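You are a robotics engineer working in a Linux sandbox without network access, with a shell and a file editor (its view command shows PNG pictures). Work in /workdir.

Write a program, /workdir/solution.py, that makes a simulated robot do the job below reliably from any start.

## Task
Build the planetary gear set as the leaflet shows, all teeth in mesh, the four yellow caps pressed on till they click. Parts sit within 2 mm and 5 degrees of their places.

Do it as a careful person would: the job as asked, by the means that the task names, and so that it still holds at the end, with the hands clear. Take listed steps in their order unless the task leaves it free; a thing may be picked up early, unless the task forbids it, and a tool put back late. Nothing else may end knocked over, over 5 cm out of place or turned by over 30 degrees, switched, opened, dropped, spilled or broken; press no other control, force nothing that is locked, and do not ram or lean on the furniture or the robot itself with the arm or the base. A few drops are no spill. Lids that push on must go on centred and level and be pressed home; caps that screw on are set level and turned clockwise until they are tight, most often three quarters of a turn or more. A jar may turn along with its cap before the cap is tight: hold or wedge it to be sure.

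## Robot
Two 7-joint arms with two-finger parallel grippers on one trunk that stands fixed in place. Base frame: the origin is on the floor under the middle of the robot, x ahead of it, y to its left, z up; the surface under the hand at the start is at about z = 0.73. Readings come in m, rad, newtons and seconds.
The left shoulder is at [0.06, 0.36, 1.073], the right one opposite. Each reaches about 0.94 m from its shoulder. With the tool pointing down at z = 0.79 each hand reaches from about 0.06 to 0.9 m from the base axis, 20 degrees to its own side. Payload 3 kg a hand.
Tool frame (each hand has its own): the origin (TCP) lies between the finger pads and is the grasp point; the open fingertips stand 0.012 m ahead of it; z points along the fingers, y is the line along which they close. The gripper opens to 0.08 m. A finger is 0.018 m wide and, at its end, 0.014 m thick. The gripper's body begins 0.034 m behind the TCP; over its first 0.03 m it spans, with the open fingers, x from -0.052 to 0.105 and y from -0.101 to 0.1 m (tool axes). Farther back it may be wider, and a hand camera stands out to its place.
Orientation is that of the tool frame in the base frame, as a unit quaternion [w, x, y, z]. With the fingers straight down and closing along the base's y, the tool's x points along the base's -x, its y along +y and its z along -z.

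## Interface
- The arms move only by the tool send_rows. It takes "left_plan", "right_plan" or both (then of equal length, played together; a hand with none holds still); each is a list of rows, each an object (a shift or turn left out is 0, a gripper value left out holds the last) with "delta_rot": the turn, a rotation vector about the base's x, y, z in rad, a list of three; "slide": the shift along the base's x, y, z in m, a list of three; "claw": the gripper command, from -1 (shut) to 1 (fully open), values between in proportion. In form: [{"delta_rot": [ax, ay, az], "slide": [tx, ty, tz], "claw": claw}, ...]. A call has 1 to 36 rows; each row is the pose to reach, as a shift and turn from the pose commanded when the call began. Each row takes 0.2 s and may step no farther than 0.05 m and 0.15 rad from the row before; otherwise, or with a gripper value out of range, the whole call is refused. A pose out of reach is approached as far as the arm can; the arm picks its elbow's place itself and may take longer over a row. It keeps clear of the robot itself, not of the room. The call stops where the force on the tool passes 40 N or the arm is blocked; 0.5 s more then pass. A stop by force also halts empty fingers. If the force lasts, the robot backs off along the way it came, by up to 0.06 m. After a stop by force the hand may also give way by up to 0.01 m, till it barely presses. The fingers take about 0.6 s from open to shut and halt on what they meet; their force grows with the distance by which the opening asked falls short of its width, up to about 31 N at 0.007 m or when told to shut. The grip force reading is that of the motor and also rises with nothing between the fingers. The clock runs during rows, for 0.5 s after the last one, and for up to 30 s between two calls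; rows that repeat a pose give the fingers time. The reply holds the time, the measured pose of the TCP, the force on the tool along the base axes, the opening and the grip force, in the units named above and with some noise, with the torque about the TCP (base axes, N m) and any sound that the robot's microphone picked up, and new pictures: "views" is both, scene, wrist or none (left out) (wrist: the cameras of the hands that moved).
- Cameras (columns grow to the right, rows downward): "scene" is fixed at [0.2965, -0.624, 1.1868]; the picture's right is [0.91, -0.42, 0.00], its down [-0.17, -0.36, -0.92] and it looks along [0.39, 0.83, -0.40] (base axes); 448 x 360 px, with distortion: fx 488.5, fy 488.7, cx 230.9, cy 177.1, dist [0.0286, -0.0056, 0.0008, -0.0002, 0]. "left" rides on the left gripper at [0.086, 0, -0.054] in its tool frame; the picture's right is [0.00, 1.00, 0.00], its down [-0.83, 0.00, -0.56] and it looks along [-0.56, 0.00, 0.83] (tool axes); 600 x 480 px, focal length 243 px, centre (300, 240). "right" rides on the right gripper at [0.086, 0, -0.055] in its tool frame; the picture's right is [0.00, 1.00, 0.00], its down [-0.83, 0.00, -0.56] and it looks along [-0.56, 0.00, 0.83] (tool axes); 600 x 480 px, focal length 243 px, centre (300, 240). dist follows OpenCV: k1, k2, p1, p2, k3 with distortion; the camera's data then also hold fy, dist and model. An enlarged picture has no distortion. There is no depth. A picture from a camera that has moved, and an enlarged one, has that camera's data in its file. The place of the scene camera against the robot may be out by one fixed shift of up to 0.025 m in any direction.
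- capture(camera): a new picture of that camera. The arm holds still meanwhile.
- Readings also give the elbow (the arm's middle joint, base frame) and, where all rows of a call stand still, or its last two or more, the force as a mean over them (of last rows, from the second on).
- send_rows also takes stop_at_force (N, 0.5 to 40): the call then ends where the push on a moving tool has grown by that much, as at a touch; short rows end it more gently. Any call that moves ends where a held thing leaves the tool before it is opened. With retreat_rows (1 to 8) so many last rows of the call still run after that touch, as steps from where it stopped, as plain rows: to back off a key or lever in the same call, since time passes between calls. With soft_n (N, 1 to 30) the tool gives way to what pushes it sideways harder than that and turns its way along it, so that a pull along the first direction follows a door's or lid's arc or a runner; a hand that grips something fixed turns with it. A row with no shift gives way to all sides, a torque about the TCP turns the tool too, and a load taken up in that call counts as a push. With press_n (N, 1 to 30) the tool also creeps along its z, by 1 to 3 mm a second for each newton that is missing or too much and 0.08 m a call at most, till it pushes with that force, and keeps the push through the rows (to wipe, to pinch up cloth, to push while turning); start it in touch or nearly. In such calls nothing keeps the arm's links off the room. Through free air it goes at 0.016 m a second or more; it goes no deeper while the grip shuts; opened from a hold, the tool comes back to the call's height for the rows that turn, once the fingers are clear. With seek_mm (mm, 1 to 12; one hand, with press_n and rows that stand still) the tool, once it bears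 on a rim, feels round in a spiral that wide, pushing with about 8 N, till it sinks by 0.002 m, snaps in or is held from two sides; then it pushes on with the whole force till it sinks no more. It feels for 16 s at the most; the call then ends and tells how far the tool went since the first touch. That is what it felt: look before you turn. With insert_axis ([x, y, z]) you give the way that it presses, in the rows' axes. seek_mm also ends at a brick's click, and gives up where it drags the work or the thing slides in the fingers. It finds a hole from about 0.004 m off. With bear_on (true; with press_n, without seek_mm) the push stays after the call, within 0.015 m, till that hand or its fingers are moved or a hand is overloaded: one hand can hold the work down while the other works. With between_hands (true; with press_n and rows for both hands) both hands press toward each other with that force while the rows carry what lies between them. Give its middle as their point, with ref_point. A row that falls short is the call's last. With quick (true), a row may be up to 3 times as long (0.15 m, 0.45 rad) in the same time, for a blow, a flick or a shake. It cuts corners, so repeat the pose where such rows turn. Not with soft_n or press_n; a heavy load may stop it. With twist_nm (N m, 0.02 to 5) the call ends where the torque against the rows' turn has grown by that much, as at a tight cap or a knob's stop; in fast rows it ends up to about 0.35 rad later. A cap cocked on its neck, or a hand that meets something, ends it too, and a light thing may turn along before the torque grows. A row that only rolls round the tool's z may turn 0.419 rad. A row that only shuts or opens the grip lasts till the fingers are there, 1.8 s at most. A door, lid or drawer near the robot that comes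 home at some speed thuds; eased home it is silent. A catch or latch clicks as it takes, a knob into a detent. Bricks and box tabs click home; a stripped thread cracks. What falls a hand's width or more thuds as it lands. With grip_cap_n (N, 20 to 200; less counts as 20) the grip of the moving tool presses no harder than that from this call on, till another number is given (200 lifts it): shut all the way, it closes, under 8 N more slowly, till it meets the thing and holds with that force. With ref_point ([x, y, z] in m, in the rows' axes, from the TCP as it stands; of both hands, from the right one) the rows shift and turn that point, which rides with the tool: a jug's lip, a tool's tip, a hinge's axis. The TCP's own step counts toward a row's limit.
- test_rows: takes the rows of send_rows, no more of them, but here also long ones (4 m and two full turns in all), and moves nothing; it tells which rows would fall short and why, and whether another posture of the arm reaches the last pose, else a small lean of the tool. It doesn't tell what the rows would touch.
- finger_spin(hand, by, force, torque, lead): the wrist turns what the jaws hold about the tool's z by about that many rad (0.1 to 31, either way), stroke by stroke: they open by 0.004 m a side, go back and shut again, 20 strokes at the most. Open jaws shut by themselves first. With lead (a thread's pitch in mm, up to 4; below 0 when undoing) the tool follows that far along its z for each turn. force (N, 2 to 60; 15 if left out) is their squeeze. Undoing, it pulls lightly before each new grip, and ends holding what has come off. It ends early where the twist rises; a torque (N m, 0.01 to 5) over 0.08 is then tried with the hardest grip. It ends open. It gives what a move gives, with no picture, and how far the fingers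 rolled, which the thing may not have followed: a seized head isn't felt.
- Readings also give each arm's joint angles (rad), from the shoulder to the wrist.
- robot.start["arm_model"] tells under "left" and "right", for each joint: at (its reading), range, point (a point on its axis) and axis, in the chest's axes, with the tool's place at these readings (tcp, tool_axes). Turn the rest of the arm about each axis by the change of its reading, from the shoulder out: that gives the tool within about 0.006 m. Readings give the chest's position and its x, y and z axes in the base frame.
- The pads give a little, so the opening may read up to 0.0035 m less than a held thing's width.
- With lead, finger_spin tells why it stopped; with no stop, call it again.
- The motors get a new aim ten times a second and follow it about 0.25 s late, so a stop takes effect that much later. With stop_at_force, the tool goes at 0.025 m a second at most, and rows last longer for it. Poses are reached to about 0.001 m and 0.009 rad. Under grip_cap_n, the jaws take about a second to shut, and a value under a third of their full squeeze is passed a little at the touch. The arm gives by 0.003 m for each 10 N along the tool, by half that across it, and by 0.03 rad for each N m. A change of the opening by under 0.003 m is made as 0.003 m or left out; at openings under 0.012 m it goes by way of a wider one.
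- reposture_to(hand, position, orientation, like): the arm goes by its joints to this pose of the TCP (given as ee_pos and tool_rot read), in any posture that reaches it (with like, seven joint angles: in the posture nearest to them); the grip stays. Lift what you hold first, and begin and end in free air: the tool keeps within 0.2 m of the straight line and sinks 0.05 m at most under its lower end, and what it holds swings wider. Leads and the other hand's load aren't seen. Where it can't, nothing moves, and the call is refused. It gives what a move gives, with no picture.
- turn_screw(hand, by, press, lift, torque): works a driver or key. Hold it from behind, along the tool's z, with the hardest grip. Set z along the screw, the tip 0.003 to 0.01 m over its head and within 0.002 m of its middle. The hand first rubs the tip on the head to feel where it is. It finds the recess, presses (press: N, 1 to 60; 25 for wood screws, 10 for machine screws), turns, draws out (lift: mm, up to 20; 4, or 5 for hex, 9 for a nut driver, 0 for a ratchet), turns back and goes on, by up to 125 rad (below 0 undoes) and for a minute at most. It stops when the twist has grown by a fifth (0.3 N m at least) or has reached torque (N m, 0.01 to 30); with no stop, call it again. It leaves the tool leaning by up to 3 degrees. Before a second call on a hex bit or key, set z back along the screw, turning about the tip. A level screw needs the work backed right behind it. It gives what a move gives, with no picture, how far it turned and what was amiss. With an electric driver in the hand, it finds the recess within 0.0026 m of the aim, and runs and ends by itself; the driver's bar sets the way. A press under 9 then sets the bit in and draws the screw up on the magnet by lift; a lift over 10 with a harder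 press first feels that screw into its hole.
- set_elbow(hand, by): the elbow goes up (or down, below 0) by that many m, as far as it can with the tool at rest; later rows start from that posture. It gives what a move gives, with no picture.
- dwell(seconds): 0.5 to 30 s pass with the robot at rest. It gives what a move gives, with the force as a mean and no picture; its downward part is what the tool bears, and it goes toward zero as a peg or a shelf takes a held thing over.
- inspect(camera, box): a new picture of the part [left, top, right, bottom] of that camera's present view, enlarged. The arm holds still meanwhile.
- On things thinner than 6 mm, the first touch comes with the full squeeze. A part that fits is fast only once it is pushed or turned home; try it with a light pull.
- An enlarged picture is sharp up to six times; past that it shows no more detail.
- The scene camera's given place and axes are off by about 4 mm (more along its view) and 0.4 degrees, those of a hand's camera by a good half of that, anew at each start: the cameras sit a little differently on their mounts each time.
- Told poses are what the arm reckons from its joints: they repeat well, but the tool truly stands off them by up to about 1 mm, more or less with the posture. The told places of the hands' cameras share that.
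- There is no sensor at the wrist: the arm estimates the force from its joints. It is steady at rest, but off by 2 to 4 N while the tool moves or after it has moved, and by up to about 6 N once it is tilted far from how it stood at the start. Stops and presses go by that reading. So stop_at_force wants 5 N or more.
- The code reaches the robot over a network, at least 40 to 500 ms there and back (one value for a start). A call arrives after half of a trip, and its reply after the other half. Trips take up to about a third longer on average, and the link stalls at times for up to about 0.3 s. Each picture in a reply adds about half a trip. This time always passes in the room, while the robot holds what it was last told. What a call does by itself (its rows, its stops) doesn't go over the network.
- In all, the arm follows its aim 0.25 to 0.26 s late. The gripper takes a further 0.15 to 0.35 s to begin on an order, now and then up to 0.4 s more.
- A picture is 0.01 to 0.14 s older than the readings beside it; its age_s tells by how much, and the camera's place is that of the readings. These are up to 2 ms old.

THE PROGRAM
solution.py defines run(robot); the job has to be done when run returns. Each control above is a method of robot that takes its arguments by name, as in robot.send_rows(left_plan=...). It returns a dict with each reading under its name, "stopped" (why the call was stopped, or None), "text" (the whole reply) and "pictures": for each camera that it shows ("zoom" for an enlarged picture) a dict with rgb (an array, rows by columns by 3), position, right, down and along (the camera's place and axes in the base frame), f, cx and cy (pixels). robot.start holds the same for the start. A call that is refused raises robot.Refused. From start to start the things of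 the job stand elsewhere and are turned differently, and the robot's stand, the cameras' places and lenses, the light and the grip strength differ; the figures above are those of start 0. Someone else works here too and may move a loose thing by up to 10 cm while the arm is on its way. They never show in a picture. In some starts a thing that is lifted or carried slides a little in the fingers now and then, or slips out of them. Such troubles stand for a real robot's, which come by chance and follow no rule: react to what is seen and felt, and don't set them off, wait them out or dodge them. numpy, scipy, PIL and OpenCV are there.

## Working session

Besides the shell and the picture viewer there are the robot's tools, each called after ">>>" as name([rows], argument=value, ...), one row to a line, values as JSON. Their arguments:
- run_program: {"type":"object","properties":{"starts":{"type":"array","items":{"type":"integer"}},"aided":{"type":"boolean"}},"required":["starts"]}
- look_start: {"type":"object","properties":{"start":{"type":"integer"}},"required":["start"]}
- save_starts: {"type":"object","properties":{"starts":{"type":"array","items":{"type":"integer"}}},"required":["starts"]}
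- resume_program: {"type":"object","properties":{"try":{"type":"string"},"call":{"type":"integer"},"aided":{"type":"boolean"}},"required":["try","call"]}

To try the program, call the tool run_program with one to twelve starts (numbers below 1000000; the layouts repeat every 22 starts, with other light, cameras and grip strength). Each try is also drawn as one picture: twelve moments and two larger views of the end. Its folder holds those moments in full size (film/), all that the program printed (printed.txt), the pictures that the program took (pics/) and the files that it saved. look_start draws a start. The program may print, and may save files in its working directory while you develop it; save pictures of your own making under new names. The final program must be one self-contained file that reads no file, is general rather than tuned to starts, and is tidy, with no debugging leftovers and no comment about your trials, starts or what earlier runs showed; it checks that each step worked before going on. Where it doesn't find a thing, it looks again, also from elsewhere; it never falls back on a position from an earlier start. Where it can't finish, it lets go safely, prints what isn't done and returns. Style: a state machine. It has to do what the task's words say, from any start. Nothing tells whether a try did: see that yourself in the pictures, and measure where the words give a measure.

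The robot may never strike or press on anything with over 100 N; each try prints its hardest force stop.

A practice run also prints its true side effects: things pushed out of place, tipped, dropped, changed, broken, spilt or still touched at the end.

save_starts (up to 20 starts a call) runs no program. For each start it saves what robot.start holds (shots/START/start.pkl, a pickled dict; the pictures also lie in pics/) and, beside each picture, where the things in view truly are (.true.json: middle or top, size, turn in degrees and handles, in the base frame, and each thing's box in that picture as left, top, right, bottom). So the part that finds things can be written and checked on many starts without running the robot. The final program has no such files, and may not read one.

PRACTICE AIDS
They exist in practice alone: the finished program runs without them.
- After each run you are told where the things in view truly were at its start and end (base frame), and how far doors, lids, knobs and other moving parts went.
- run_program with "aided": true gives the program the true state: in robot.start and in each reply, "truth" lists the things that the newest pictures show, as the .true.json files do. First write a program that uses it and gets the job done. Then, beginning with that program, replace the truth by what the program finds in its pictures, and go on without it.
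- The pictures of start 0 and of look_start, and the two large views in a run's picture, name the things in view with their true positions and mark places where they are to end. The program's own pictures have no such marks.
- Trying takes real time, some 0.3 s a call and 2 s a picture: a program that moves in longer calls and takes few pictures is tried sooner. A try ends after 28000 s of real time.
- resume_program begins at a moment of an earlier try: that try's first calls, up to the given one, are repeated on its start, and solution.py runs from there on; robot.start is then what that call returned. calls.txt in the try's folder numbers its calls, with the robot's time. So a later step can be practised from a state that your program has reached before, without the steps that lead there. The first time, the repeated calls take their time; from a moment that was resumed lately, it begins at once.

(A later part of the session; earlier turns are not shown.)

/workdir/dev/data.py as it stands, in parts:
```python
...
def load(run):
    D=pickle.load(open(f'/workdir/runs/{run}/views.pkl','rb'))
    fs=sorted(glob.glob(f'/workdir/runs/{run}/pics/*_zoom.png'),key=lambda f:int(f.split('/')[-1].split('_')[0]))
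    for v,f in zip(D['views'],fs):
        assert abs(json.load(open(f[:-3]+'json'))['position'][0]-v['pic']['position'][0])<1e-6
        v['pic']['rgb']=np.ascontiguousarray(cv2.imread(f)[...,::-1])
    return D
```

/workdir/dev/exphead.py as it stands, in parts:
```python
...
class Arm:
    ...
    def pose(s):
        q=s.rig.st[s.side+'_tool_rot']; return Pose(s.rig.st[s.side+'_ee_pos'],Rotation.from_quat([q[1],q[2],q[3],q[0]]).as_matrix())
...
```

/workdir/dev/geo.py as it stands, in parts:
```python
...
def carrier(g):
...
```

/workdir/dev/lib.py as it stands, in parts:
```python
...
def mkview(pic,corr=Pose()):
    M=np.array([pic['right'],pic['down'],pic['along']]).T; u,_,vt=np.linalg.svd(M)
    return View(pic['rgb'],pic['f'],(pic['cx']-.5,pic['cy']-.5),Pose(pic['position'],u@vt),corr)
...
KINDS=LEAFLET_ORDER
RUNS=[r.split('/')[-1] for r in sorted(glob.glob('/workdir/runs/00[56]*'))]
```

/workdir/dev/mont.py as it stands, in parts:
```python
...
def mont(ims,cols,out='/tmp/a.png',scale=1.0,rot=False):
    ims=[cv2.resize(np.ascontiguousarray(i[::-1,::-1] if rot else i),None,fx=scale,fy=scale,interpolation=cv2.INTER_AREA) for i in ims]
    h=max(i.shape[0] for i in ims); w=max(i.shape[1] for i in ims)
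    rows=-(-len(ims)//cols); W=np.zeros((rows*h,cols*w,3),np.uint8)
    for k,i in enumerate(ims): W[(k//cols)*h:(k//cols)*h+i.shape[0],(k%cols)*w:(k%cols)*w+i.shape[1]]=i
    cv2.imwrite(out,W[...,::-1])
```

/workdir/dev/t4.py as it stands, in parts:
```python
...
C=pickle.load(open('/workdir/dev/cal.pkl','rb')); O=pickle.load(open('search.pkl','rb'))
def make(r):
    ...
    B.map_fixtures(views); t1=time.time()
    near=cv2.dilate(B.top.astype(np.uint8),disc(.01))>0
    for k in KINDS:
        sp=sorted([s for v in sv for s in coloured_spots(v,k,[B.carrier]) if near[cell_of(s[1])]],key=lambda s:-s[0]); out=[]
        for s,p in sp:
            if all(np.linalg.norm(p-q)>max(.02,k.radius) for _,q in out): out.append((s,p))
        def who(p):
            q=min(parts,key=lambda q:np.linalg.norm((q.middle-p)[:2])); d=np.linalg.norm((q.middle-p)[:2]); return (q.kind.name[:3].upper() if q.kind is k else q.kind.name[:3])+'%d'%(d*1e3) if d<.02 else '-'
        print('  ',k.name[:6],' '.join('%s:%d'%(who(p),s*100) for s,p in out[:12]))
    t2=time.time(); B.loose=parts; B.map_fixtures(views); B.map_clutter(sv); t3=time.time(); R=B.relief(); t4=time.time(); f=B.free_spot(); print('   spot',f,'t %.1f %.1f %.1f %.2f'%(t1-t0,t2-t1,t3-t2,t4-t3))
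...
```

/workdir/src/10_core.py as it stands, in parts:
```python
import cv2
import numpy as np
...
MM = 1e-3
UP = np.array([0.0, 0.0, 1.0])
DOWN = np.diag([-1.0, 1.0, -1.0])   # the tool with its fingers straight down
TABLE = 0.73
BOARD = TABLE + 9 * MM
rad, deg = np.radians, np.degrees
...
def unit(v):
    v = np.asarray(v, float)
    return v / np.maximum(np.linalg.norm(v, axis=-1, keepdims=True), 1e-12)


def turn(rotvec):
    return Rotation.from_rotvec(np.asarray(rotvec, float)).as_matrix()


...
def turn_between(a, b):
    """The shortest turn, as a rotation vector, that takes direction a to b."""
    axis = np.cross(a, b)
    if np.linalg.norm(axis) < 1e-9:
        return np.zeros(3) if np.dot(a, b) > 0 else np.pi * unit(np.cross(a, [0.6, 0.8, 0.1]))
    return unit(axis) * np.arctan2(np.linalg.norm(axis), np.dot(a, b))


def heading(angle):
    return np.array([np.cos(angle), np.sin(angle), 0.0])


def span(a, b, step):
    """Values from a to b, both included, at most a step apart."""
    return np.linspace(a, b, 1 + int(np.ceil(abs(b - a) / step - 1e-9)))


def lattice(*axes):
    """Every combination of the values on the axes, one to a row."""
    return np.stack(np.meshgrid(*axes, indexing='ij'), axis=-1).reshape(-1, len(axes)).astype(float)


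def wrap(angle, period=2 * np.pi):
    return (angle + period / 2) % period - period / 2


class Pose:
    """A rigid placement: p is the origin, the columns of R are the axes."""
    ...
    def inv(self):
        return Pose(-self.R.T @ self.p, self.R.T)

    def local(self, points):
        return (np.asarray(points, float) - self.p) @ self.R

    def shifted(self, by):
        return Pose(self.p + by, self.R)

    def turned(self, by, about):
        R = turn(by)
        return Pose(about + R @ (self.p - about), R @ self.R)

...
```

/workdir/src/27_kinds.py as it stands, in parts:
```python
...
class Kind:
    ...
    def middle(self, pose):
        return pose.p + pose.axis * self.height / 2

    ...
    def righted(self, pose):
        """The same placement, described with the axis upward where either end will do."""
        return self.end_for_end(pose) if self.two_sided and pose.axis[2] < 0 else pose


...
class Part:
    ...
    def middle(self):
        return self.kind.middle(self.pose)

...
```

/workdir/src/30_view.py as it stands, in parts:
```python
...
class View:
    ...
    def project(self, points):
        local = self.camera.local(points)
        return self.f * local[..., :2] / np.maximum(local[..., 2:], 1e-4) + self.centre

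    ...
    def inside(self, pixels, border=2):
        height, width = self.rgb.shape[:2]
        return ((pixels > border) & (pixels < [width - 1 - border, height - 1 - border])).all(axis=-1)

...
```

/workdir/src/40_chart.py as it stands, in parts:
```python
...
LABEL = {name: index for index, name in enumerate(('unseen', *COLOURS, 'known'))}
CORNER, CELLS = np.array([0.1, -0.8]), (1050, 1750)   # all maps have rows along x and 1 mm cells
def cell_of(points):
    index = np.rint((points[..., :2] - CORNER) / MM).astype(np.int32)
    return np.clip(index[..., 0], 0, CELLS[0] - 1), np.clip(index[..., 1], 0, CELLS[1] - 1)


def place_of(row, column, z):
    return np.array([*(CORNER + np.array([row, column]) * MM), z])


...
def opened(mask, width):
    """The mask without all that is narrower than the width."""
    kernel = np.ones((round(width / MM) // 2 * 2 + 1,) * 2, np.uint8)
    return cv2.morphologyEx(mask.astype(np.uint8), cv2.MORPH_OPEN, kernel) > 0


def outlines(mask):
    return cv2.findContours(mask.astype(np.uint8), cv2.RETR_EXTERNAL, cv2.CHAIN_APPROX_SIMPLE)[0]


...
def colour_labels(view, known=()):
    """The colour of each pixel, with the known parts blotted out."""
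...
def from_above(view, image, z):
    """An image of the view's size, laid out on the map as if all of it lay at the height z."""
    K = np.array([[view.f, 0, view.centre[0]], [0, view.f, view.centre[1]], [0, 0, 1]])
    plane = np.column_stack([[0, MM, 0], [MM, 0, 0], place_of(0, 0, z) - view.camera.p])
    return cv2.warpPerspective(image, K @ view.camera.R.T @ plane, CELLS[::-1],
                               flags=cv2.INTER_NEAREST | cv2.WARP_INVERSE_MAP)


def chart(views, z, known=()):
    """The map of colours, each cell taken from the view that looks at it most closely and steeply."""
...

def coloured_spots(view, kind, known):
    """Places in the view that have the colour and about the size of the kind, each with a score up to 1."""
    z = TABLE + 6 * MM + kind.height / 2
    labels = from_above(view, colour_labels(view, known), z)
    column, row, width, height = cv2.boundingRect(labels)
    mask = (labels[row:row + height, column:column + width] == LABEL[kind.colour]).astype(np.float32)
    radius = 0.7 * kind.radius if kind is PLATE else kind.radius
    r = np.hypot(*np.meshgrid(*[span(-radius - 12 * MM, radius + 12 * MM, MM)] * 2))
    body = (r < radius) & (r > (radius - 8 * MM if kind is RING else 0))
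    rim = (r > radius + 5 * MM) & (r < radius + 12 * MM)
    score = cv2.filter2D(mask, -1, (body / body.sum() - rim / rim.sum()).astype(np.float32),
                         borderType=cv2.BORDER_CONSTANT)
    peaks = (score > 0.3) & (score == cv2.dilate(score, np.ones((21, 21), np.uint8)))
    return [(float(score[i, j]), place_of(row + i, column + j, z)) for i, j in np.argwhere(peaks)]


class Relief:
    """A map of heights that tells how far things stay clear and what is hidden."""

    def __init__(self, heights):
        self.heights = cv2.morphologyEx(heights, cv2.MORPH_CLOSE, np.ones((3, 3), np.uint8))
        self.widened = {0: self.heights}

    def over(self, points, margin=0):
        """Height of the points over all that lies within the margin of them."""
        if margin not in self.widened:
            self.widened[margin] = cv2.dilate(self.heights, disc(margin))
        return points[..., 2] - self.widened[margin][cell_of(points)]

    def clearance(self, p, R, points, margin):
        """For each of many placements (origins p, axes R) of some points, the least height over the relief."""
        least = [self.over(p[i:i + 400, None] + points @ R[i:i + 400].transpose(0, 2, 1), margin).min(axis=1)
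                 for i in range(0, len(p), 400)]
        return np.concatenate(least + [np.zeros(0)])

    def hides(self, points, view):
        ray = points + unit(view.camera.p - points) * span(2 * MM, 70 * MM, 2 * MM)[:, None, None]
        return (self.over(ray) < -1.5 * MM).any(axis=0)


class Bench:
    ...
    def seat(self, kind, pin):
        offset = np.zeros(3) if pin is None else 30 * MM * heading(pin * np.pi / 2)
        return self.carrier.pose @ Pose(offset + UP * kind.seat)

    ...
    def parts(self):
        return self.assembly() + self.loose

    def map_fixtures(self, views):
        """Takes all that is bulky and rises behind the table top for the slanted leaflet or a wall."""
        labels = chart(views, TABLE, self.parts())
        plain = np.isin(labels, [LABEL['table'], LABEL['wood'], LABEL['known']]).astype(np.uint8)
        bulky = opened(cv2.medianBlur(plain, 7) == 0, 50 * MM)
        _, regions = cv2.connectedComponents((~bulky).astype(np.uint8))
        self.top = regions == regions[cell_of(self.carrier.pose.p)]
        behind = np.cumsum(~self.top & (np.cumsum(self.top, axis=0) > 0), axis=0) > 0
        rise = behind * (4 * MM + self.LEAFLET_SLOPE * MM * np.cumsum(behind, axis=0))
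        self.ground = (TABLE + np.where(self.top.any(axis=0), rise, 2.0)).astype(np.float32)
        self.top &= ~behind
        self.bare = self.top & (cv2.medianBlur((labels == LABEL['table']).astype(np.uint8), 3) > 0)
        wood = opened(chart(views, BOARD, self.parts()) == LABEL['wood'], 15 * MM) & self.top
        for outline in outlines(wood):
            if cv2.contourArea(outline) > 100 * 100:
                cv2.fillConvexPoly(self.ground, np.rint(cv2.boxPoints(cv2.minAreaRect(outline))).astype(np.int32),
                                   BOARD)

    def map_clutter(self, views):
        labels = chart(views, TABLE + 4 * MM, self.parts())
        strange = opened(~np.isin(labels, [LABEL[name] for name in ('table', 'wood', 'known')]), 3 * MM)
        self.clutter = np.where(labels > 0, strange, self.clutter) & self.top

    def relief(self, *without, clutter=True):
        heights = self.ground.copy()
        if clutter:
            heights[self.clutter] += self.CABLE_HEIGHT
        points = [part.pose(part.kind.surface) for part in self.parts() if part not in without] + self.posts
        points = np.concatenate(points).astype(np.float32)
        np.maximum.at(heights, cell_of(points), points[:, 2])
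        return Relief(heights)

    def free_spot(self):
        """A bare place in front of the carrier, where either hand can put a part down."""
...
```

View /tmp/a.png

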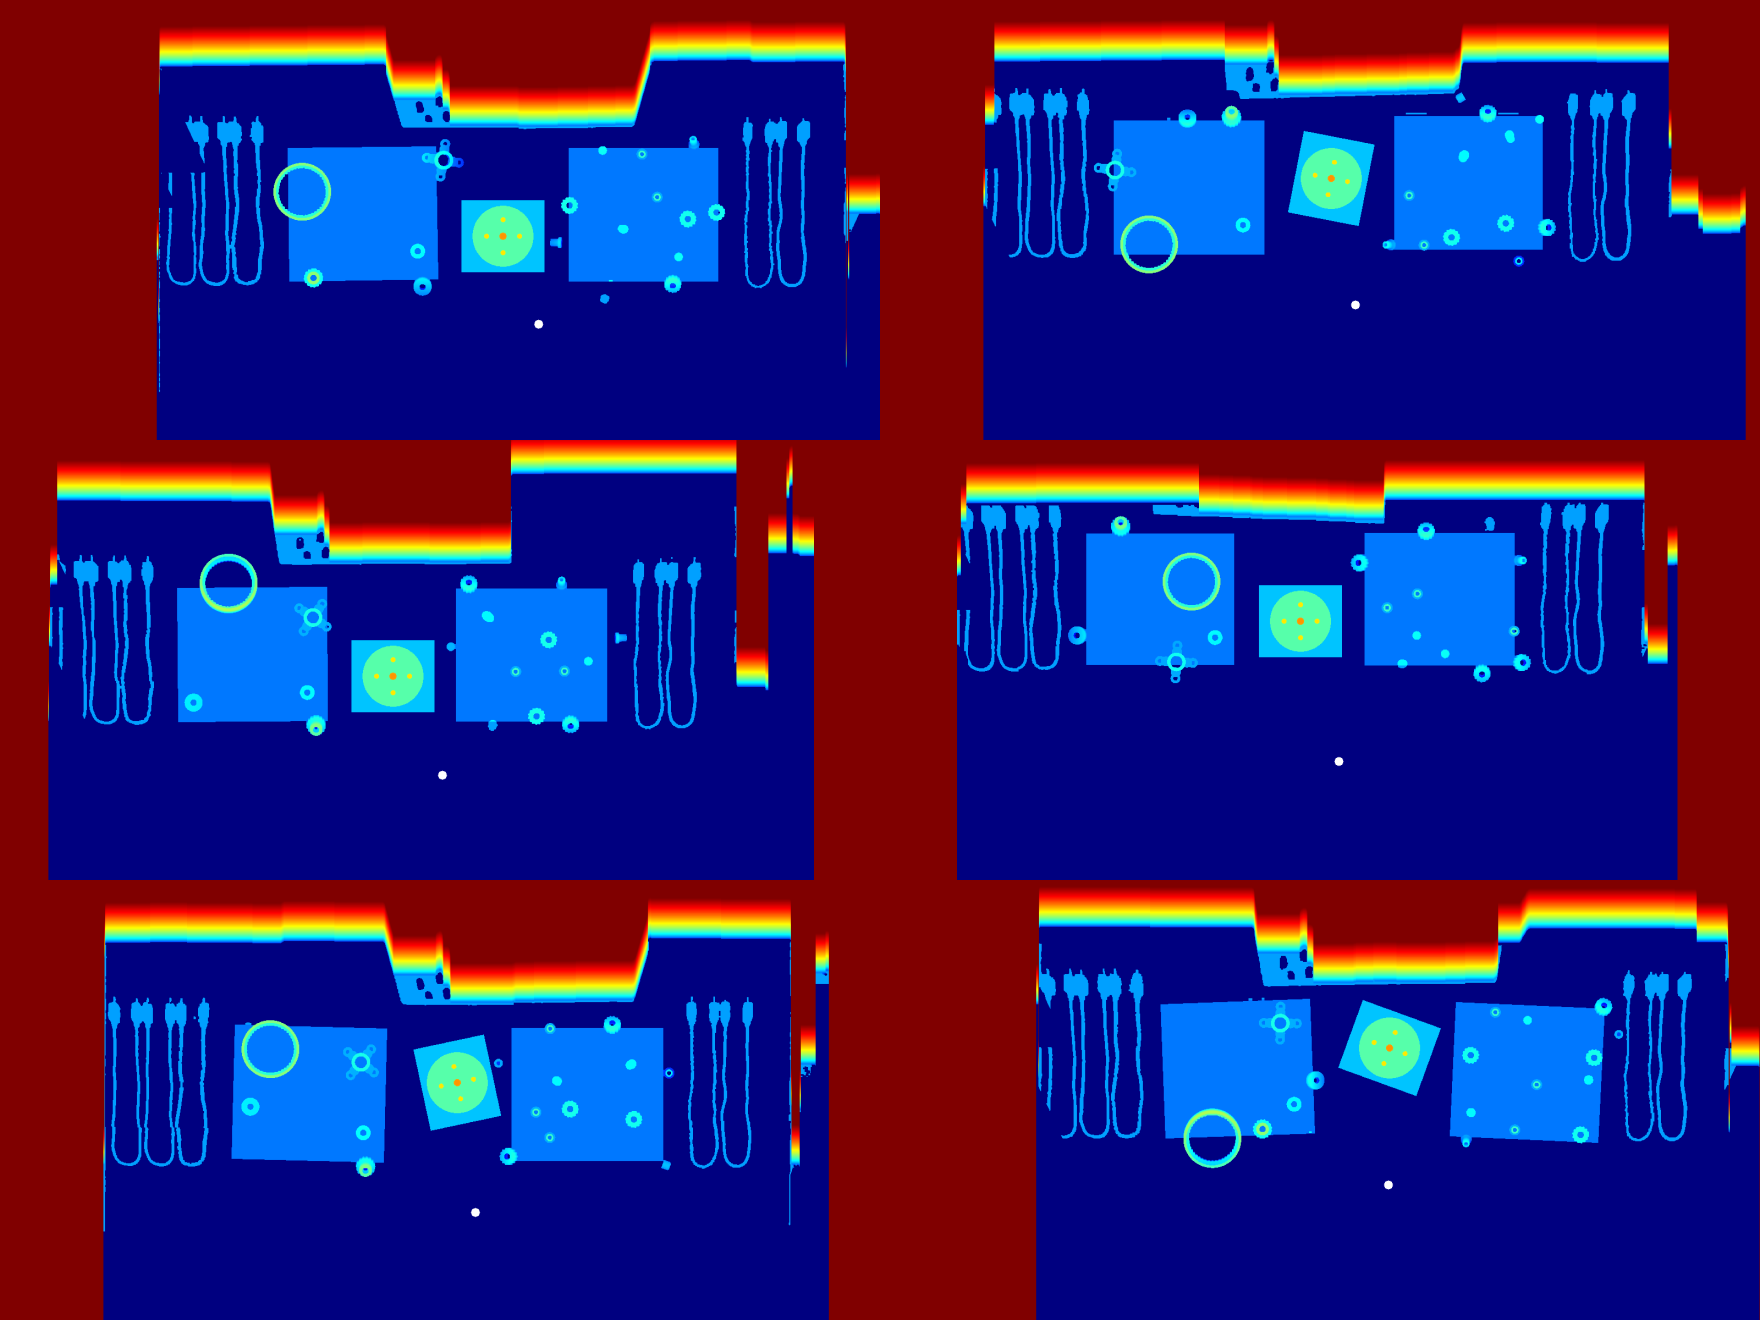

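```bash
cd /workdir && python3 - <<'E'
s=open('src/40_chart.py').read()
a=s.index("    def map_fixtures"); b=s.index("    def map_clutter")
s=s[:a]+'''    def map_fixtures(self, views):
        """Finds the boards, and takes all that is bulky and ends the table top for the slanted leaflet or a wall."""
        boards = np.zeros(CELLS, np.uint8)
        for outline in outlines(opened(chart(views, BOARD, self.parts()) == LABEL['wood'], 15 * MM)):
            if cv2.contourArea(outline) > 130 ** 2:
                cv2.fillConvexPoly(boards, np.rint(cv2.boxPoints(cv2.minAreaRect(outline))).astype(np.int32), 1)
        labels = chart(views, TABLE, self.parts())
        bare = cv2.medianBlur((labels == LABEL['table']).astype(np.uint8), 5) > 0
        bulky = opened(~(bare | (labels == LABEL['known']) | (boards > 0)), 50 * MM)
        _, regions = cv2.connectedComponents((~bulky).astype(np.uint8))
        top = opened(regions == regions[cell_of(self.carrier.pose.p)], 50 * MM)
        behind = np.cumsum(~top & (np.cumsum(top, axis=0) > 0), axis=0) > 0
        rise = behind * (4 * MM + self.LEAFLET_SLOPE * MM * np.cumsum(behind, axis=0))
        self.top = top & ~behind
        self.bare = self.top & bare
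        self.ground = (TABLE + np.where(top.any(axis=0), rise, 2.0)).astype(np.float32)
        self.ground[self.top & (boards > 0)] = BOARD

'''+s[b:]
a=s.index("def coloured_spots"); b=s.index("class Relief")
s=s[:a]+'''def coloured_spots(view, kind, known, region):
    """Places in the region that have the colour and about the size of the kind, each with a score up to 1."""
    z = TABLE + 6 * MM + kind.height / 2
    labels = from_above(view, colour_labels(view, known), z)
    column, row, width, height = cv2.boundingRect(labels)
    window = np.s_[row:row + height, column:column + width]
    mask = ((labels == LABEL[kind.colour]) & region)[window].astype(np.float32)
    radius = 0.7 * kind.radius if kind is PLATE else kind.radius
    r = np.hypot(*np.meshgrid(*[span(-radius - 12 * MM, radius + 12 * MM, MM)] * 2))
    body = (r < radius) & (r > (radius - 8 * MM if kind is RING else 0))
    rim = (r > radius + 5 * MM) & (r < radius + 12 * MM)
    score = cv2.filter2D(mask, -1, (body / body.sum() - rim / rim.sum()).astype(np.float32),
                         borderType=cv2.BORDER_CONSTANT)
    whole = cv2.erode((labels > 0).astype(np.uint8), np.ones((31, 31), np.uint8))[window] > 0
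    peaks = whole & (score > 0.3) & (score == cv2.dilate(score, np.ones((21, 21), np.uint8)))
    return [(float(score[i, j]), place_of(row + i, column + j, z)) for i, j in np.argwhere(peaks)]


'''+s[b:]
s=s.replace('''    def relief(self, *without''','''    def spots(self, views, kind):
        """Places where an unknown part of the kind may lie, the likeliest first."""
        region = cv2.erode(self.top.astype(np.uint8), np.ones((11, 11), np.uint8)) > 0
        known = self.parts() if kind.colour == 'grey' else self.parts()[1:]
        found = sorted((spot for view in views for spot in coloured_spots(view, kind, known, region)),
                       key=lambda spot: -spot[0])
        points = []
        for _, point in found:
            if all(np.linalg.norm(point - other) > max(kind.radius, 14 * MM) for other in points):
                points.append(point)
        return points

    def relief(self, *without''')
open('src/40_chart.py','w').write(s)
s=open('dev/t4.py').read()
a=s.index("    near=cv2"); b=s.index("        def who")
s=s[:a]+"    for k in KINDS:\n        B.loose=[p for p in parts if p.kind is RING and k is not RING]; out=[(0,p) for p in B.spots(sv,k)]\n"+s[b:]
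s=s.replace("'%s:%d'%(who(p),s*100)","who(p)").replace("out[:12]","out[:25]").replace("for k in KINDS:","for k in (THRUST,SUN,BUSH,PLANET,RING,PLATE,CAP):")
open('dev/t4.py','w').write(s)
E
cat > src/50_hand.py <<'E'
# ---------------------------------------------------------------- the hand, and where it can be

def block_points(x, y, z, step):
    """Points on the faces of a block that is given by its extents in mm."""
    points = lattice(span(*x, step), span(*y, step), span(*z, step))
    return points[((points == points.min(axis=0)) | (points == points.max(axis=0))).any(axis=1)] * MM


FINGER = np.vstack([block_points((-9, 9), (0, 14), (0, 12), 6), block_points((-9, 9), (2, 20), (-14, -7), 7),
                    block_points((-10, 10), (10, 26), (-28, -21), 8)])
BODY = np.vstack([block_points((-18, 18), (-101, 101), (-34, -34), 9),
                  block_points((-23, 23), (-101, 101), (-100, -60), 25),
                  block_points((-52, -29), (-27, 27), (-81, -45), 12),
                  lattice([74, 93], [-14, 0, 14], [-62]) * MM, lattice([88, 93], [-14, 0, 14], [-49]) * MM,
                  lattice([105], [-14, 0, 14], [-67]) * MM, lattice([40, 55], [0], [-78]) * MM,
                  block_points((-45, 45), (-88, 45), (-150, -108), 45),
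                  block_points((-60, 60), (-60, 60), (-260, -190), 70)])
WIDE_OPEN = 0.08
SHOULDERS = {'left': np.array([0.06, 0.36, 1.073]), 'right': np.array([0.06, -0.36, 1.073])}
YAW_MIDDLE = {'left': rad(-45), 'right': rad(45)}   # the middle of the wrist's range, from the arm's direction


def finger_points(gap):
    finger = FINGER + [0, gap / 2, 0]
    return np.vstack([finger, finger * [1, -1, 1]])


def tool_axes(yaw, pitch=0.0):
    """The tool turned about the vertical and leaning so that, for a pitch over 0, its camera comes down."""
    return turn(UP * yaw) @ turn([0, -pitch, 0]) @ DOWN


def lean_and_yaw(R):
    """Splits tool axes into a lean from the vertical (a rotation vector) and a turn about it."""
    z = R[..., 2]
    lean = unit(np.cross(-UP, z)) * np.arccos(np.clip(-z[..., 2:], -1, 1))
    x = np.einsum('...ji,...j->...i', turn(lean), R[..., 0])
    return lean, np.arctan2(-x[..., 1], -x[..., 0])


def bearing_of(side, p):
    return np.arctan2(p[..., 1] - SHOULDERS[side][1], p[..., 0] - SHOULDERS[side][0])


def wrist_turn(side, p, R):
    """How far the tool is turned from the arm's direction, counted the way that the wrist can go."""
    return wrap(lean_and_yaw(R)[1] - bearing_of(side, p) - YAW_MIDDLE[side]) + YAW_MIDDLE[side]


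def posture_cost(side, p, R):
    """How awkward tool poses are for the arm: infinite where they are out of reach."""
    z = R[..., 2]
    arm = p - 0.207 * z - SHOULDERS[side]
    level = arm - z * np.sum(arm * z, axis=-1, keepdims=True)
    slack = 0.719 - np.linalg.norm(arm - 0.088 * unit(level), axis=-1)
    twist = wrist_turn(side, p, R)
    inward = np.maximum(-np.sum(z[..., :2] * unit(arm[..., :2]), axis=-1), 0)
    cost = 0.6 * np.clip(1 - slack / 0.03, 0, 2) ** 2 + 0.4 * (twist / rad(120)) ** 2 + 0.5 * inward ** 2
    return np.where((slack > 3 * MM) & (np.abs(twist - YAW_MIDDLE[side]) < rad(150)), cost, np.inf)


def fingers_hide(tool, gap, points, view):
    """Which of the points lie behind the fingers or the hand's body."""
    points, eye = tool.local(points), tool.local(view.camera.p)
    x, y, z = np.moveaxis(points + (eye - points) * span(0.01, 0.9, 0.015)[:, None, None], -1, 0)
    flare = np.clip(-z - 5 * MM, 0, 12 * MM)
    finger = (np.abs(y) > gap / 2 + 0.8 * flare + 0.3 * MM) & (np.abs(y) < gap / 2 + 16 * MM + flare)
    return (finger & (np.abs(x) < 10 * MM) & (z < 12.5 * MM) | (np.abs(x) < 20 * MM) & (z < -33 * MM)).any(axis=0)


E
cat > src/55_plan.py <<'E'
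# ---------------------------------------------------------------- planning how to take and set down a part

class Hold:
    """One way to hold a part: its pose in the tool's frame, and the tool's pitch when the part is upright."""

    def __init__(self, kind, band, pitch, across, depth):
        self.kind, self.band, self.pitch = kind, band, pitch
        R = turn([0, pitch, 0]) @ DOWN
        self.pose = Pose([across, band.offset, depth] - R[:, 2] * (band.low + band.high) / 2, R)
        length = band.high - band.low
        line = self.pose(np.outer(np.linspace(band.low, band.high, 21), UP))
        contact = length * np.mean((np.abs(line[:, 0]) < 8 * MM) & (line[:, 2] > -5 * MM) & (line[:, 2] < 11.5 * MM))
        self.cost = band.cost + 2 * max(0, 1 - contact / min(length, 11 * MM)) + 0.4 * (across / (6 * MM)) ** 2
        if contact < min(0.6 * length, 4.5 * MM) or self.pinches_wider_piece():
            self.cost = np.inf

    def pinches_wider_piece(self):
        """Whether the pads would meet a flange, teeth or arms before they meet the band."""
        pad = self.pose.local(lattice(span(-10.5, 10.5, 3), [0], span(-10, 13.5, 3)) * MM)
        below = (pad[:, 2] < self.band.low) & (pad[:, 2] > 0) & (np.abs(pad[:, 0]) < self.kind.radius)
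        return self.band.half < 0.9 * self.kind.radius and below.any()

    def gap(self, play):
        """The opening at which the fingers pass the part with some play on either side."""
        passes_all = abs(self.pitch) > rad(35) and self.kind in (SUN, BUSH)
        return max(2 * (self.kind.radius if passes_all else self.band.half) + 2 * play, 12.5 * MM)


@functools.lru_cache(maxsize=None)
def holds_of(kind):
    pitches = rad(np.arange(-175, 181, 5))
    holds = (Hold(kind, band, pitch, across * MM, depth * MM) for band in kind.bands
             for pitch in pitches[np.abs(pitches) < kind.max_tilt + rad(55)]
             for across in (-6, -3, 0, 3, 6) for depth in np.arange(2, 13, 1.5))
    return [hold for hold in holds if np.isfinite(hold.cost)]


def tools_around(target, spins, held):
    """Tool poses (origins, axes) that put a held part at the target, for each spin about the part's axis."""
    R = target.R @ turn(np.outer(spins, UP)) @ held.R.T
    return target.p - R @ held.p, R


def way_in(R):
    """The direction, as nearly upward as may be, from which open fingers come without touching the part."""
    closing = R[..., 1]
    return unit(UP - closing * closing[..., 2:])


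def crowding(relief, p, R, gap, approach):
    """How far hand poses must rise to be clear of the relief, and a cost for how close they come to it."""
    fingers = finger_points(gap)
    rise = np.maximum(0.8 * MM - relief.clearance(p, R, fingers, 1 * MM),
                      1.5 * MM - relief.clearance(p, R, BODY, 4 * MM))
    cost = np.full(len(p), np.inf)
    near = rise < 7 * MM
    p, R = p[near] + np.outer(np.maximum(rise[near], 0), UP), R[near]
    cost[near] = (0.3 * (relief.clearance(p, R, fingers, 2 * MM) < 2 * MM)
                  + 0.5 * (relief.clearance(p, R, fingers, 2 * MM) < 0)
                  + 0.3 * (relief.clearance(p, R, fingers, 5 * MM) < 0)
                  + 0.5 * (relief.clearance(p, R, BODY, 12 * MM) < 0))
    for back in approach:
        cost[near] += np.where(relief.clearance(p + back * way_in(R), R, fingers, 1 * MM) < 0.8 * MM, np.inf, 0)
    return rise, cost


class Option:
    """A pose for the tool with what it costs."""

    def __init__(self, cost, side, tool, gap, **more):
        self.cost, self.side, self.tool, self.gap = cost, side, tool, gap
        self.__dict__.update(more)


def grasp_options(side, part, relief):
    """All the ways in which this hand can take the part where it lies."""
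    kind, target = part.kind, part.pose
    if kind is PLATE:
        spins = rad(np.arange(0, 360, 15))
    else:
        level = np.cross(UP, target.axis) if target.tilt > rad(2) else heading(bearing_of(side, target.p) + np.pi / 2)
        spins = rad(np.arange(0, 360, 10)) + np.arctan2(-level @ target.R[:, 0], level @ target.R[:, 1])
    holds, spin, p, R = [], [], [], []
    for hold in holds_of(kind):
        origins, axes = tools_around(target, spins, hold.pose)
        fits = (axes[:, 2, 0] > np.sin(rad(-36))) & (axes[:, 2, 2] < -np.cos(rad(53))) & (np.abs(axes[:, 2, 1]) < 0.4)
        holds += [hold] * fits.sum()
        spin.append(spins[fits]), p.append(origins[fits]), R.append(axes[fits])
    spin, p, R = np.concatenate(spin), np.concatenate(p), np.concatenate(R)
    cost = posture_cost(side, p, R) + [hold.cost for hold in holds] + 5 * R[:, 2, 1] ** 2 + 0.6 * R[:, 2, 0] ** 2
    options = []
    for play, extra in ((3.5 * MM, 0), (2 * MM, 0.6)):
        gaps = np.array([hold.gap(play) for hold in holds])
        for gap in np.unique(gaps):
            index = np.flatnonzero((gaps == gap) & np.isfinite(cost))
            index = index[relief.clearance(p[index], R[index], finger_points(gap)[::7], 1 * MM) > 0]
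            rise, crowded = crowding(relief, p[index], R[index], gap, (6 * MM, 15 * MM))
            options += [Option(cost[i] + extra + c, side, Pose(p[i], R[i]), gap, hold=holds[i], spin=spin[i])
                        for i, c in zip(index[rise <= 0], crowded[rise <= 0]) if np.isfinite(c)]
    return options


def seating_options(side, kind, held, width, seat, relief):
    """All the ways in which this hand can put the held part on its seat, the best first."""
    if kind is PLATE:
        spins = np.arange(4) * np.pi / 2
    else:
        spins = rad(np.arange(0, 360, 7.5)) - np.arctan2(held.R[1, 0], held.R[1, 1])
    p, R = tools_around(seat, spins, held)
    gap = max(width + 5 * MM, 12.5 * MM)
    rise, crowded = crowding(relief, p, R, gap, ())
    rise = np.maximum(rise, 0)
    cost = posture_cost(side, p, R) + crowded + 0.15 * rise / MM + (np.arccos(-held.R[2, 2]) / rad(13)) ** 2
    cost[rise > (0 if kind is CAP else 7 * MM)] = np.inf
    return [Option(cost[i], side, Pose(p[i], R[i]), gap, rise=rise[i]) for i in np.argsort(cost) if np.isfinite(cost[i])]


def remaining_tilt(kind, pitch, lean):
    """The tilt of a part that is held at this pitch when the tool leans by so much."""
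    return np.abs(wrap(pitch - lean, np.pi if kind.two_sided else 2 * np.pi))


def tilt_cost(tilt):
    """What remains to be done for a part that is let go at this tilt: it tips upright, lies down or stays."""
    return np.interp(deg(tilt), [0, 15, 28, 45, 75, 90, 105, 120, 135, 180], [0, 0.2, 1, 4, 4, 4, 4.4, 5.5, 8, 8])


def parking_options(side, kind, held, width, spot, relief):
    """All the ways in which this hand can put the held part down at the spot, the best first."""
    pitch = np.arctan2(-held.axis[0], -held.axis[2])
    nearest = wrap(pitch, np.pi if kind.two_sided else 2 * np.pi)
    leans = np.unique(np.clip([nearest, *rad(np.arange(-50, 31, 5))], rad(-50), rad(31)))
    lean, yaw = lattice(leans, rad(np.arange(0, 360, 15))).T
    R = turn(np.outer(yaw, UP)) @ turn(np.outer(lean, [0, -1, 0])) @ DOWN
    if abs(nearest) < rad(31):
        upright = np.flatnonzero(lean == nearest)
        axis = held.axis * np.sign(-held.axis[2])
        R[upright] = [turn(turn_between(axes @ axis, UP)) @ axes for axes in R[upright]]
    p = spot - R @ kind.middle(held)
    p[:, 2] = spot[2] - (held(kind.outline) @ R[:, 2].T).min(axis=0)
    gap = max(width, 2 * kind.radius if kind in (SUN, BUSH) else 0) + 9 * MM
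    rise, crowded = crowding(relief, p, R, gap, ())
    rise = np.maximum(rise, 0)
    cost = posture_cost(side, p, R) + crowded + 0.4 * rise / MM + tilt_cost(remaining_tilt(kind, pitch, lean))
    return [Option(cost[i], side, Pose(p[i], R[i]), gap, rise=rise[i]) for i in np.argsort(cost) if np.isfinite(cost[i])]


def plans_for(part, seat, bench, clutter=True):
    """Grasps of the part, the best first. Each leads on to the seat, or else to the table for a better grasp."""
    kind = part.kind
    around = bench.relief(part, clutter=clutter)
    plans = []
    for side in SHOULDERS:
        onward = {}
        for grasp in grasp_options(side, part, around):
            hold = grasp.hold
            spin = wrap(grasp.spin, np.pi / 2) if kind is PLATE else 0.0
            key = hold, round(spin, 3)
            if key not in onward:
                held = hold.pose @ Pose(R=turn(UP * -spin))
                seatings = abs(hold.pitch) < rad(26) and seating_options(side, kind, held, 2 * hold.band.half, seat, around)
                parking = 3.5 + tilt_cost(remaining_tilt(kind, hold.pitch, rad(np.arange(-48, 31, 2)))).min()
                onward[key] = (seatings[0].cost, seatings[0]) if seatings and seatings[0].cost < parking else (parking, None)
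            cost, grasp.seating = onward[key]
            grasp.cost += cost
            plans.append(grasp)
    return sorted(plans, key=lambda plan: plan.cost)


E
sed -i 's/^import cv2$/import functools\n\nimport cv2/' src/10_core.py
cd dev && python3 t4.py 005_start5 006_start4 006_start13 006_start6 && cat > t5.py <<'E'
from t4 import *
from multiprocessing import Pool
def job(r):
    out=[r]; B,views,sv,parts=make(r); B.loose=parts; B.map_fixtures(views); B.map_clutter(sv)
    for k in KINDS:
        for pin,part in enumerate([p for p in parts if p.kind is k]):
            pin=pin if k.count>1 else None; line='%s t%d'%(k.name[:6],deg(part.pose.tilt)); t0=time.time()
            for n in range(5):
                P=plans_for(part,B.seat(k,pin),B)
                if not P: line+=' NO PLAN'; break
                g=P[0]; line+=' | %s c%.1f ph%d lean%d roll%d tw%d'%(g.side[0],g.cost,round(deg(g.hold.pitch)),-round(deg(np.arcsin(g.tool.R[2,0]))),round(deg(np.arcsin(g.tool.R[2,1]))),deg(wrist_turn(g.side,g.tool.p,g.tool.R)))
                if n==0: t1=time.time()-t0
                if g.seating: line+=' seat tw%d rise%.0f'%(deg(wrist_turn(g.side,g.seating.tool.p,g.seating.tool.R)),g.seating.rise*1e3); break
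                held=g.tool.inv()@part.pose; o=parking_options(g.side,k,held,2*g.hold.band.half,B.free_spot(),B.relief(part))[0]; p=k.righted(o.tool@held)
                line+=' park res%d rise%.0f'%(deg(p.tilt),o.rise*1e3)
                t=0 if p.tilt<rad(45) else np.pi if p.tilt>rad(135) else rad(103 if k is BUSH else 90)
                p=p.turned(unit(np.cross(UP,p.axis))*(t-p.tilt),k.middle(p)); part.pose=p.shifted(UP*(TABLE-p(k.outline)[:,2].min()))
            if n or P and P[0].cost>2.5 or not P or 'all' in sys.argv: out.append('  '+line+' %.1fs'%t1)
            B.loose=[p for p in B.loose if p is not part]; B.seats.append((k,pin))
    return '\n'.join(out)
with Pool(2) as Q:
    for o in Q.imap(job,[a for a in sys.argv[1:] if a!='all'] or RUNS): print(o)
E
time python3 t5.py all 006_start4 006_start6
```

```text
005_start5 car [(array([1.03, 0.6 ]), np.float64(-0.5))]
   thrust THR9
   sun ge pla3 pil2 SUN1 pla3 pla1 pla3 - - - - -
   bush BUS1 BUS1 BUS3 BUS6
   planet PLA8 pil0 PLA4 PLA5 sun4 PLA1
   ring g RIN3
   carrie CAR8 -
   cap CAP2 - CAP3 - - -
   spot [ 0.46 -0.08  0.73] t 1.9 1.2 1.0 0.01
006_start4 car [(array([-0.92, -1.23]), np.float64(0.1))]
   thrust THR10 THR12
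   sun ge pla3 pla4 SUN6 pla6 pil9 pla9 - - - - - - - - - - -
   bush BUS3 BUS1 BUS2 BUS8 car4
   planet PLA4 PLA5 sun3 PLA1 pil0 PLA0 - - -
   ring g RIN11
   carrie CAR7 -
   cap - - CAP3 - CAP4 - -
   spot [0.49 0.03 0.73] t 1.6 1.1 1.0 0.01
006_start13 car [(array([-0.37,  0.51]), np.float64(0.2))]
   thrust THR6
   sun ge pil7 SUN2 pla4 pla2 pla8 pla3 - - - - - - - - - - - -
   bush BUS5 BUS1 BUS2 BUS1
   planet pil1 sun8 PLA2 PLA1 PLA0 PLA1 - - -
   ring g RIN5
   carrie CAR5 -
   cap - CAP3 - - CAP2 - -
   spot [ 0.49 -0.02  0.73] t 1.7 1.1 1.0 0.01
006_start6 car [(array([-2. , -0.5]), np.float64(0.0))]
   thrust THR10
   sun ge SUN5 - pil10 pla8 pla9 - - - pla3 - pla4 - - - - -
   bush BUS0 BUS2 BUS3 BUS5
   planet pil1 PLA1 sun5 PLA1 PLA1 - - PLA1 - - -
   ring g RIN7
   carrie CAR9 -
   cap CAP2 CAP4 - - - - - -
   spot [0.46 0.06 0.73] t 1.7 1.1 1.1 0.01
006_start4
  thrust t0 | l c0.7 ph0 lean0 roll0 tw0 seat tw-25 rise4 2.6s
  sun ge t26 | l c3.8 ph40 lean14 roll0 tw7 park res8 rise0 | l c0.0 ph0 lean0 roll0 tw0 seat tw-33 rise0 1.3s
  bush t0 | l c1.0 ph5 lean5 roll0 tw40 seat tw3 rise0 2.7s
  bush t0 | l c0.4 ph0 lean0 roll0 tw0 seat tw-65 rise0 3.3s
  bush t0 | l c0.3 ph0 lean0 roll0 tw0 seat tw-2 rise0 2.9s
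  bush t36 | r c0.7 ph0 lean-36 roll0 tw58 seat tw32 rise0 1.5s
  planet t26 | r c1.6 ph10 lean-17 roll0 tw-94 seat tw-35 rise0 1.9s
  planet t0 | r c1.5 ph10 lean11 roll0 tw0 seat tw43 rise0 2.4s
  planet t0 | l c0.4 ph0 lean0 roll1 tw0 seat tw12 rise0 3.3s
  planet t36 | r c4.7 ph50 lean15 roll-12 tw-25 park res19 rise0 | r c0.5 ph0 lean0 roll0 tw0 seat tw47 rise0 0.5s
  ring g t0 | l c0.3 ph0 lean0 roll0 tw-4 seat tw-29 rise0 1.9s
  carrie t0 | l c0.7 ph0 lean0 roll0 tw28 seat tw-33 rise0 0.5s
  cap t0 | r c2.1 ph10 lean10 roll0 tw0 seat tw-35 rise0 1.8s
  cap t90 NO PLAN 1.8s
  pilot  t32 | l c4.5 ph35 lean4 roll-11 tw-15 park res14 rise0 | l c0.6 ph0 lean0 roll0 tw0 seat tw-25 rise0 0.5s
006_start6
  thrust t0 | l c0.7 ph0 lean0 roll0 tw0 seat tw-26 rise4 2.0s
  sun ge t19 | l c3.9 ph45 lean26 roll0 tw-7 park res13 rise0 | l c0.0 ph0 lean0 roll0 tw0 seat tw-26 rise0 1.0s
  bush t0 | r c0.9 ph5 lean5 roll0 tw0 seat tw32 rise0 2.3s
  bush t0 | l c2.4 ph15 lean15 roll0 tw0 seat tw18 rise1 1.7s
  bush t32 | r c3.9 ph-5 lean28 roll0 tw83 park res0 rise0 | l c0.4 ph0 lean0 roll0 tw0 seat tw-58 rise0 0.9s
  bush t0 | l c0.5 ph0 lean0 roll0 tw0 seat tw4 rise0 2.5s
  planet t20 | l c3.4 ph5 lean1 roll-20 tw35 seat tw-69 rise0 0.7s
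  planet t19 | r c3.7 ph-20 lean-1 roll3 tw70 park res14 rise0 | l c0.4 ph0 lean0 roll0 tw0 seat tw18 rise0 1.9s
  planet t19 | l c0.2 ph0 lean20 roll0 tw45 seat tw-66 rise0 3.3s
  planet t32 | r c5.2 ph-60 lean-29 roll-11 tw176 park res14 rise0 | l c0.4 ph0 lean0 roll0 tw0 seat tw19 rise0 0.4s
  ring g t0 | l c0.3 ph0 lean0 roll0 tw3 seat tw-22 rise0 1.8s
  carrie t0 | l c0.7 ph0 lean0 roll0 tw41 seat tw-26 rise0 0.5s
  cap t0 | l c1.2 ph0 lean0 roll0 tw0 seat tw-69 rise0 2.5s
  cap t0 | l c1.1 ph0 lean0 roll0 tw0 seat tw10 rise0 2.1s
  pilot  t17 | l c0.5 ph0 lean-18 roll0 tw73 seat tw-26 rise0 1.5s
real	0m43.657s
user	1m24.061s
sys	0m0.455s
```

```bash
cd /workdir/dev && cat > t6.py <<'E'
from t4 import *
from scipy.optimize import minimize
for n in (2,5,13,17):
    S=pickle.load(open(f'/workdir/shots/{n}/start.pkl','rb')); t=[t for t in __import__('json').load(open(f'/workdir/shots/{n}/pics/000_scene.true.json'))['things'] if 'planet car' in t['name']][0]
    print(n,t['centre'])
ims=[]
for r in ('006_start18','005_start5','006_start4'):
    B,views,sv,parts=make(r); B.loose=parts; B.map_fixtures(views); B.map_clutter(sv)
    row=np.argmax(B.ground>.74,axis=0); c=cell_of(B.carrier.pose.p)[1]; x0=.1+row[c]*1e-3; y0=B.carrier.pose.p[1]
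    D=load(r); allv=sv+[mkview(v['pic'],Pose(*C[r,v['hand']][:2])) for v in D['views'] if v['tag']=='cal']
    U,W=np.meshgrid(np.arange(-.17,.17,.001),np.arange(0.005,.08,.001))
    def cost(x):
        P=np.dstack([x0+x[0]*1e-3+W*np.cos(rad(x[1]))+U*rad(x[2]),y0+U,.73+W*np.sin(rad(x[1]))]); I=[]
        for v in sv:
            px=v.project(P).astype(np.float32); g=np.log(cv2.remap(cv2.GaussianBlur(v.rgb.mean(2).astype(np.float32),(0,0),1.5),px,None,cv2.INTER_LINEAR,borderMode=cv2.BORDER_REPLICATE)+5); I.append((g,v.inside(px)))
        s=n=0
        for i in range(len(I)):
            for j in range(i):
                m=I[i][1]&I[j][1]
                if m.sum()>1500: s+=np.corrcoef(I[i][0][m],I[j][0][m])[0,1]*m.sum(); n+=m.sum()
        return -s/max(n,1)
    o=min((minimize(cost,[0,a,0],method='Nelder-Mead',options=dict(initial_simplex=np.array([[0,a,0],[5,a,0],[0,a+5,0],[0,a,2]]),maxfev=120)) for a in (55,68)),key=lambda o:o.fun); print(r,x0,o.x,o.fun)
R=B.relief(); i,j=cell_of(np.array([.872,-.156])); w=np.s_[i-60:i+60,j-70:j+70]
im=cv2.applyColorMap((np.sqrt(np.clip((R.heights-TABLE)/.06,0,1))*255).astype(np.uint8),cv2.COLORMAP_JET)[...,::-1]
L=chart(views,TABLE); V=[v for v in D['views'] if 'truth' in v][28]; v=mkview(V['pic'],Pose(*C[r,'right'][:2]))
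mont([cv2.resize(x[w],None,fx=4,fy=4,interpolation=cv2.INTER_NEAREST) for x in (im,np.dstack([L*25]*3),from_above(v,v.rgb,TABLE))],3,rot=True)
E
python3 t6.py
```

```text
2 [0.67, 0.035, 0.77]
5 [0.62, -0.015, 0.77]
13 [0.744, -0.027, 0.77]
17 [0.67, 0.085, 0.77]
006_start18 0.831 [-7.91 63.05  0.05] -0.8988232602817146
005_start5 0.824 [-7.45 63.49 -0.19] -0.9453871510970787
006_start4 0.881 [-5.46 69.81 -0.16] -0.9544256747605818
```

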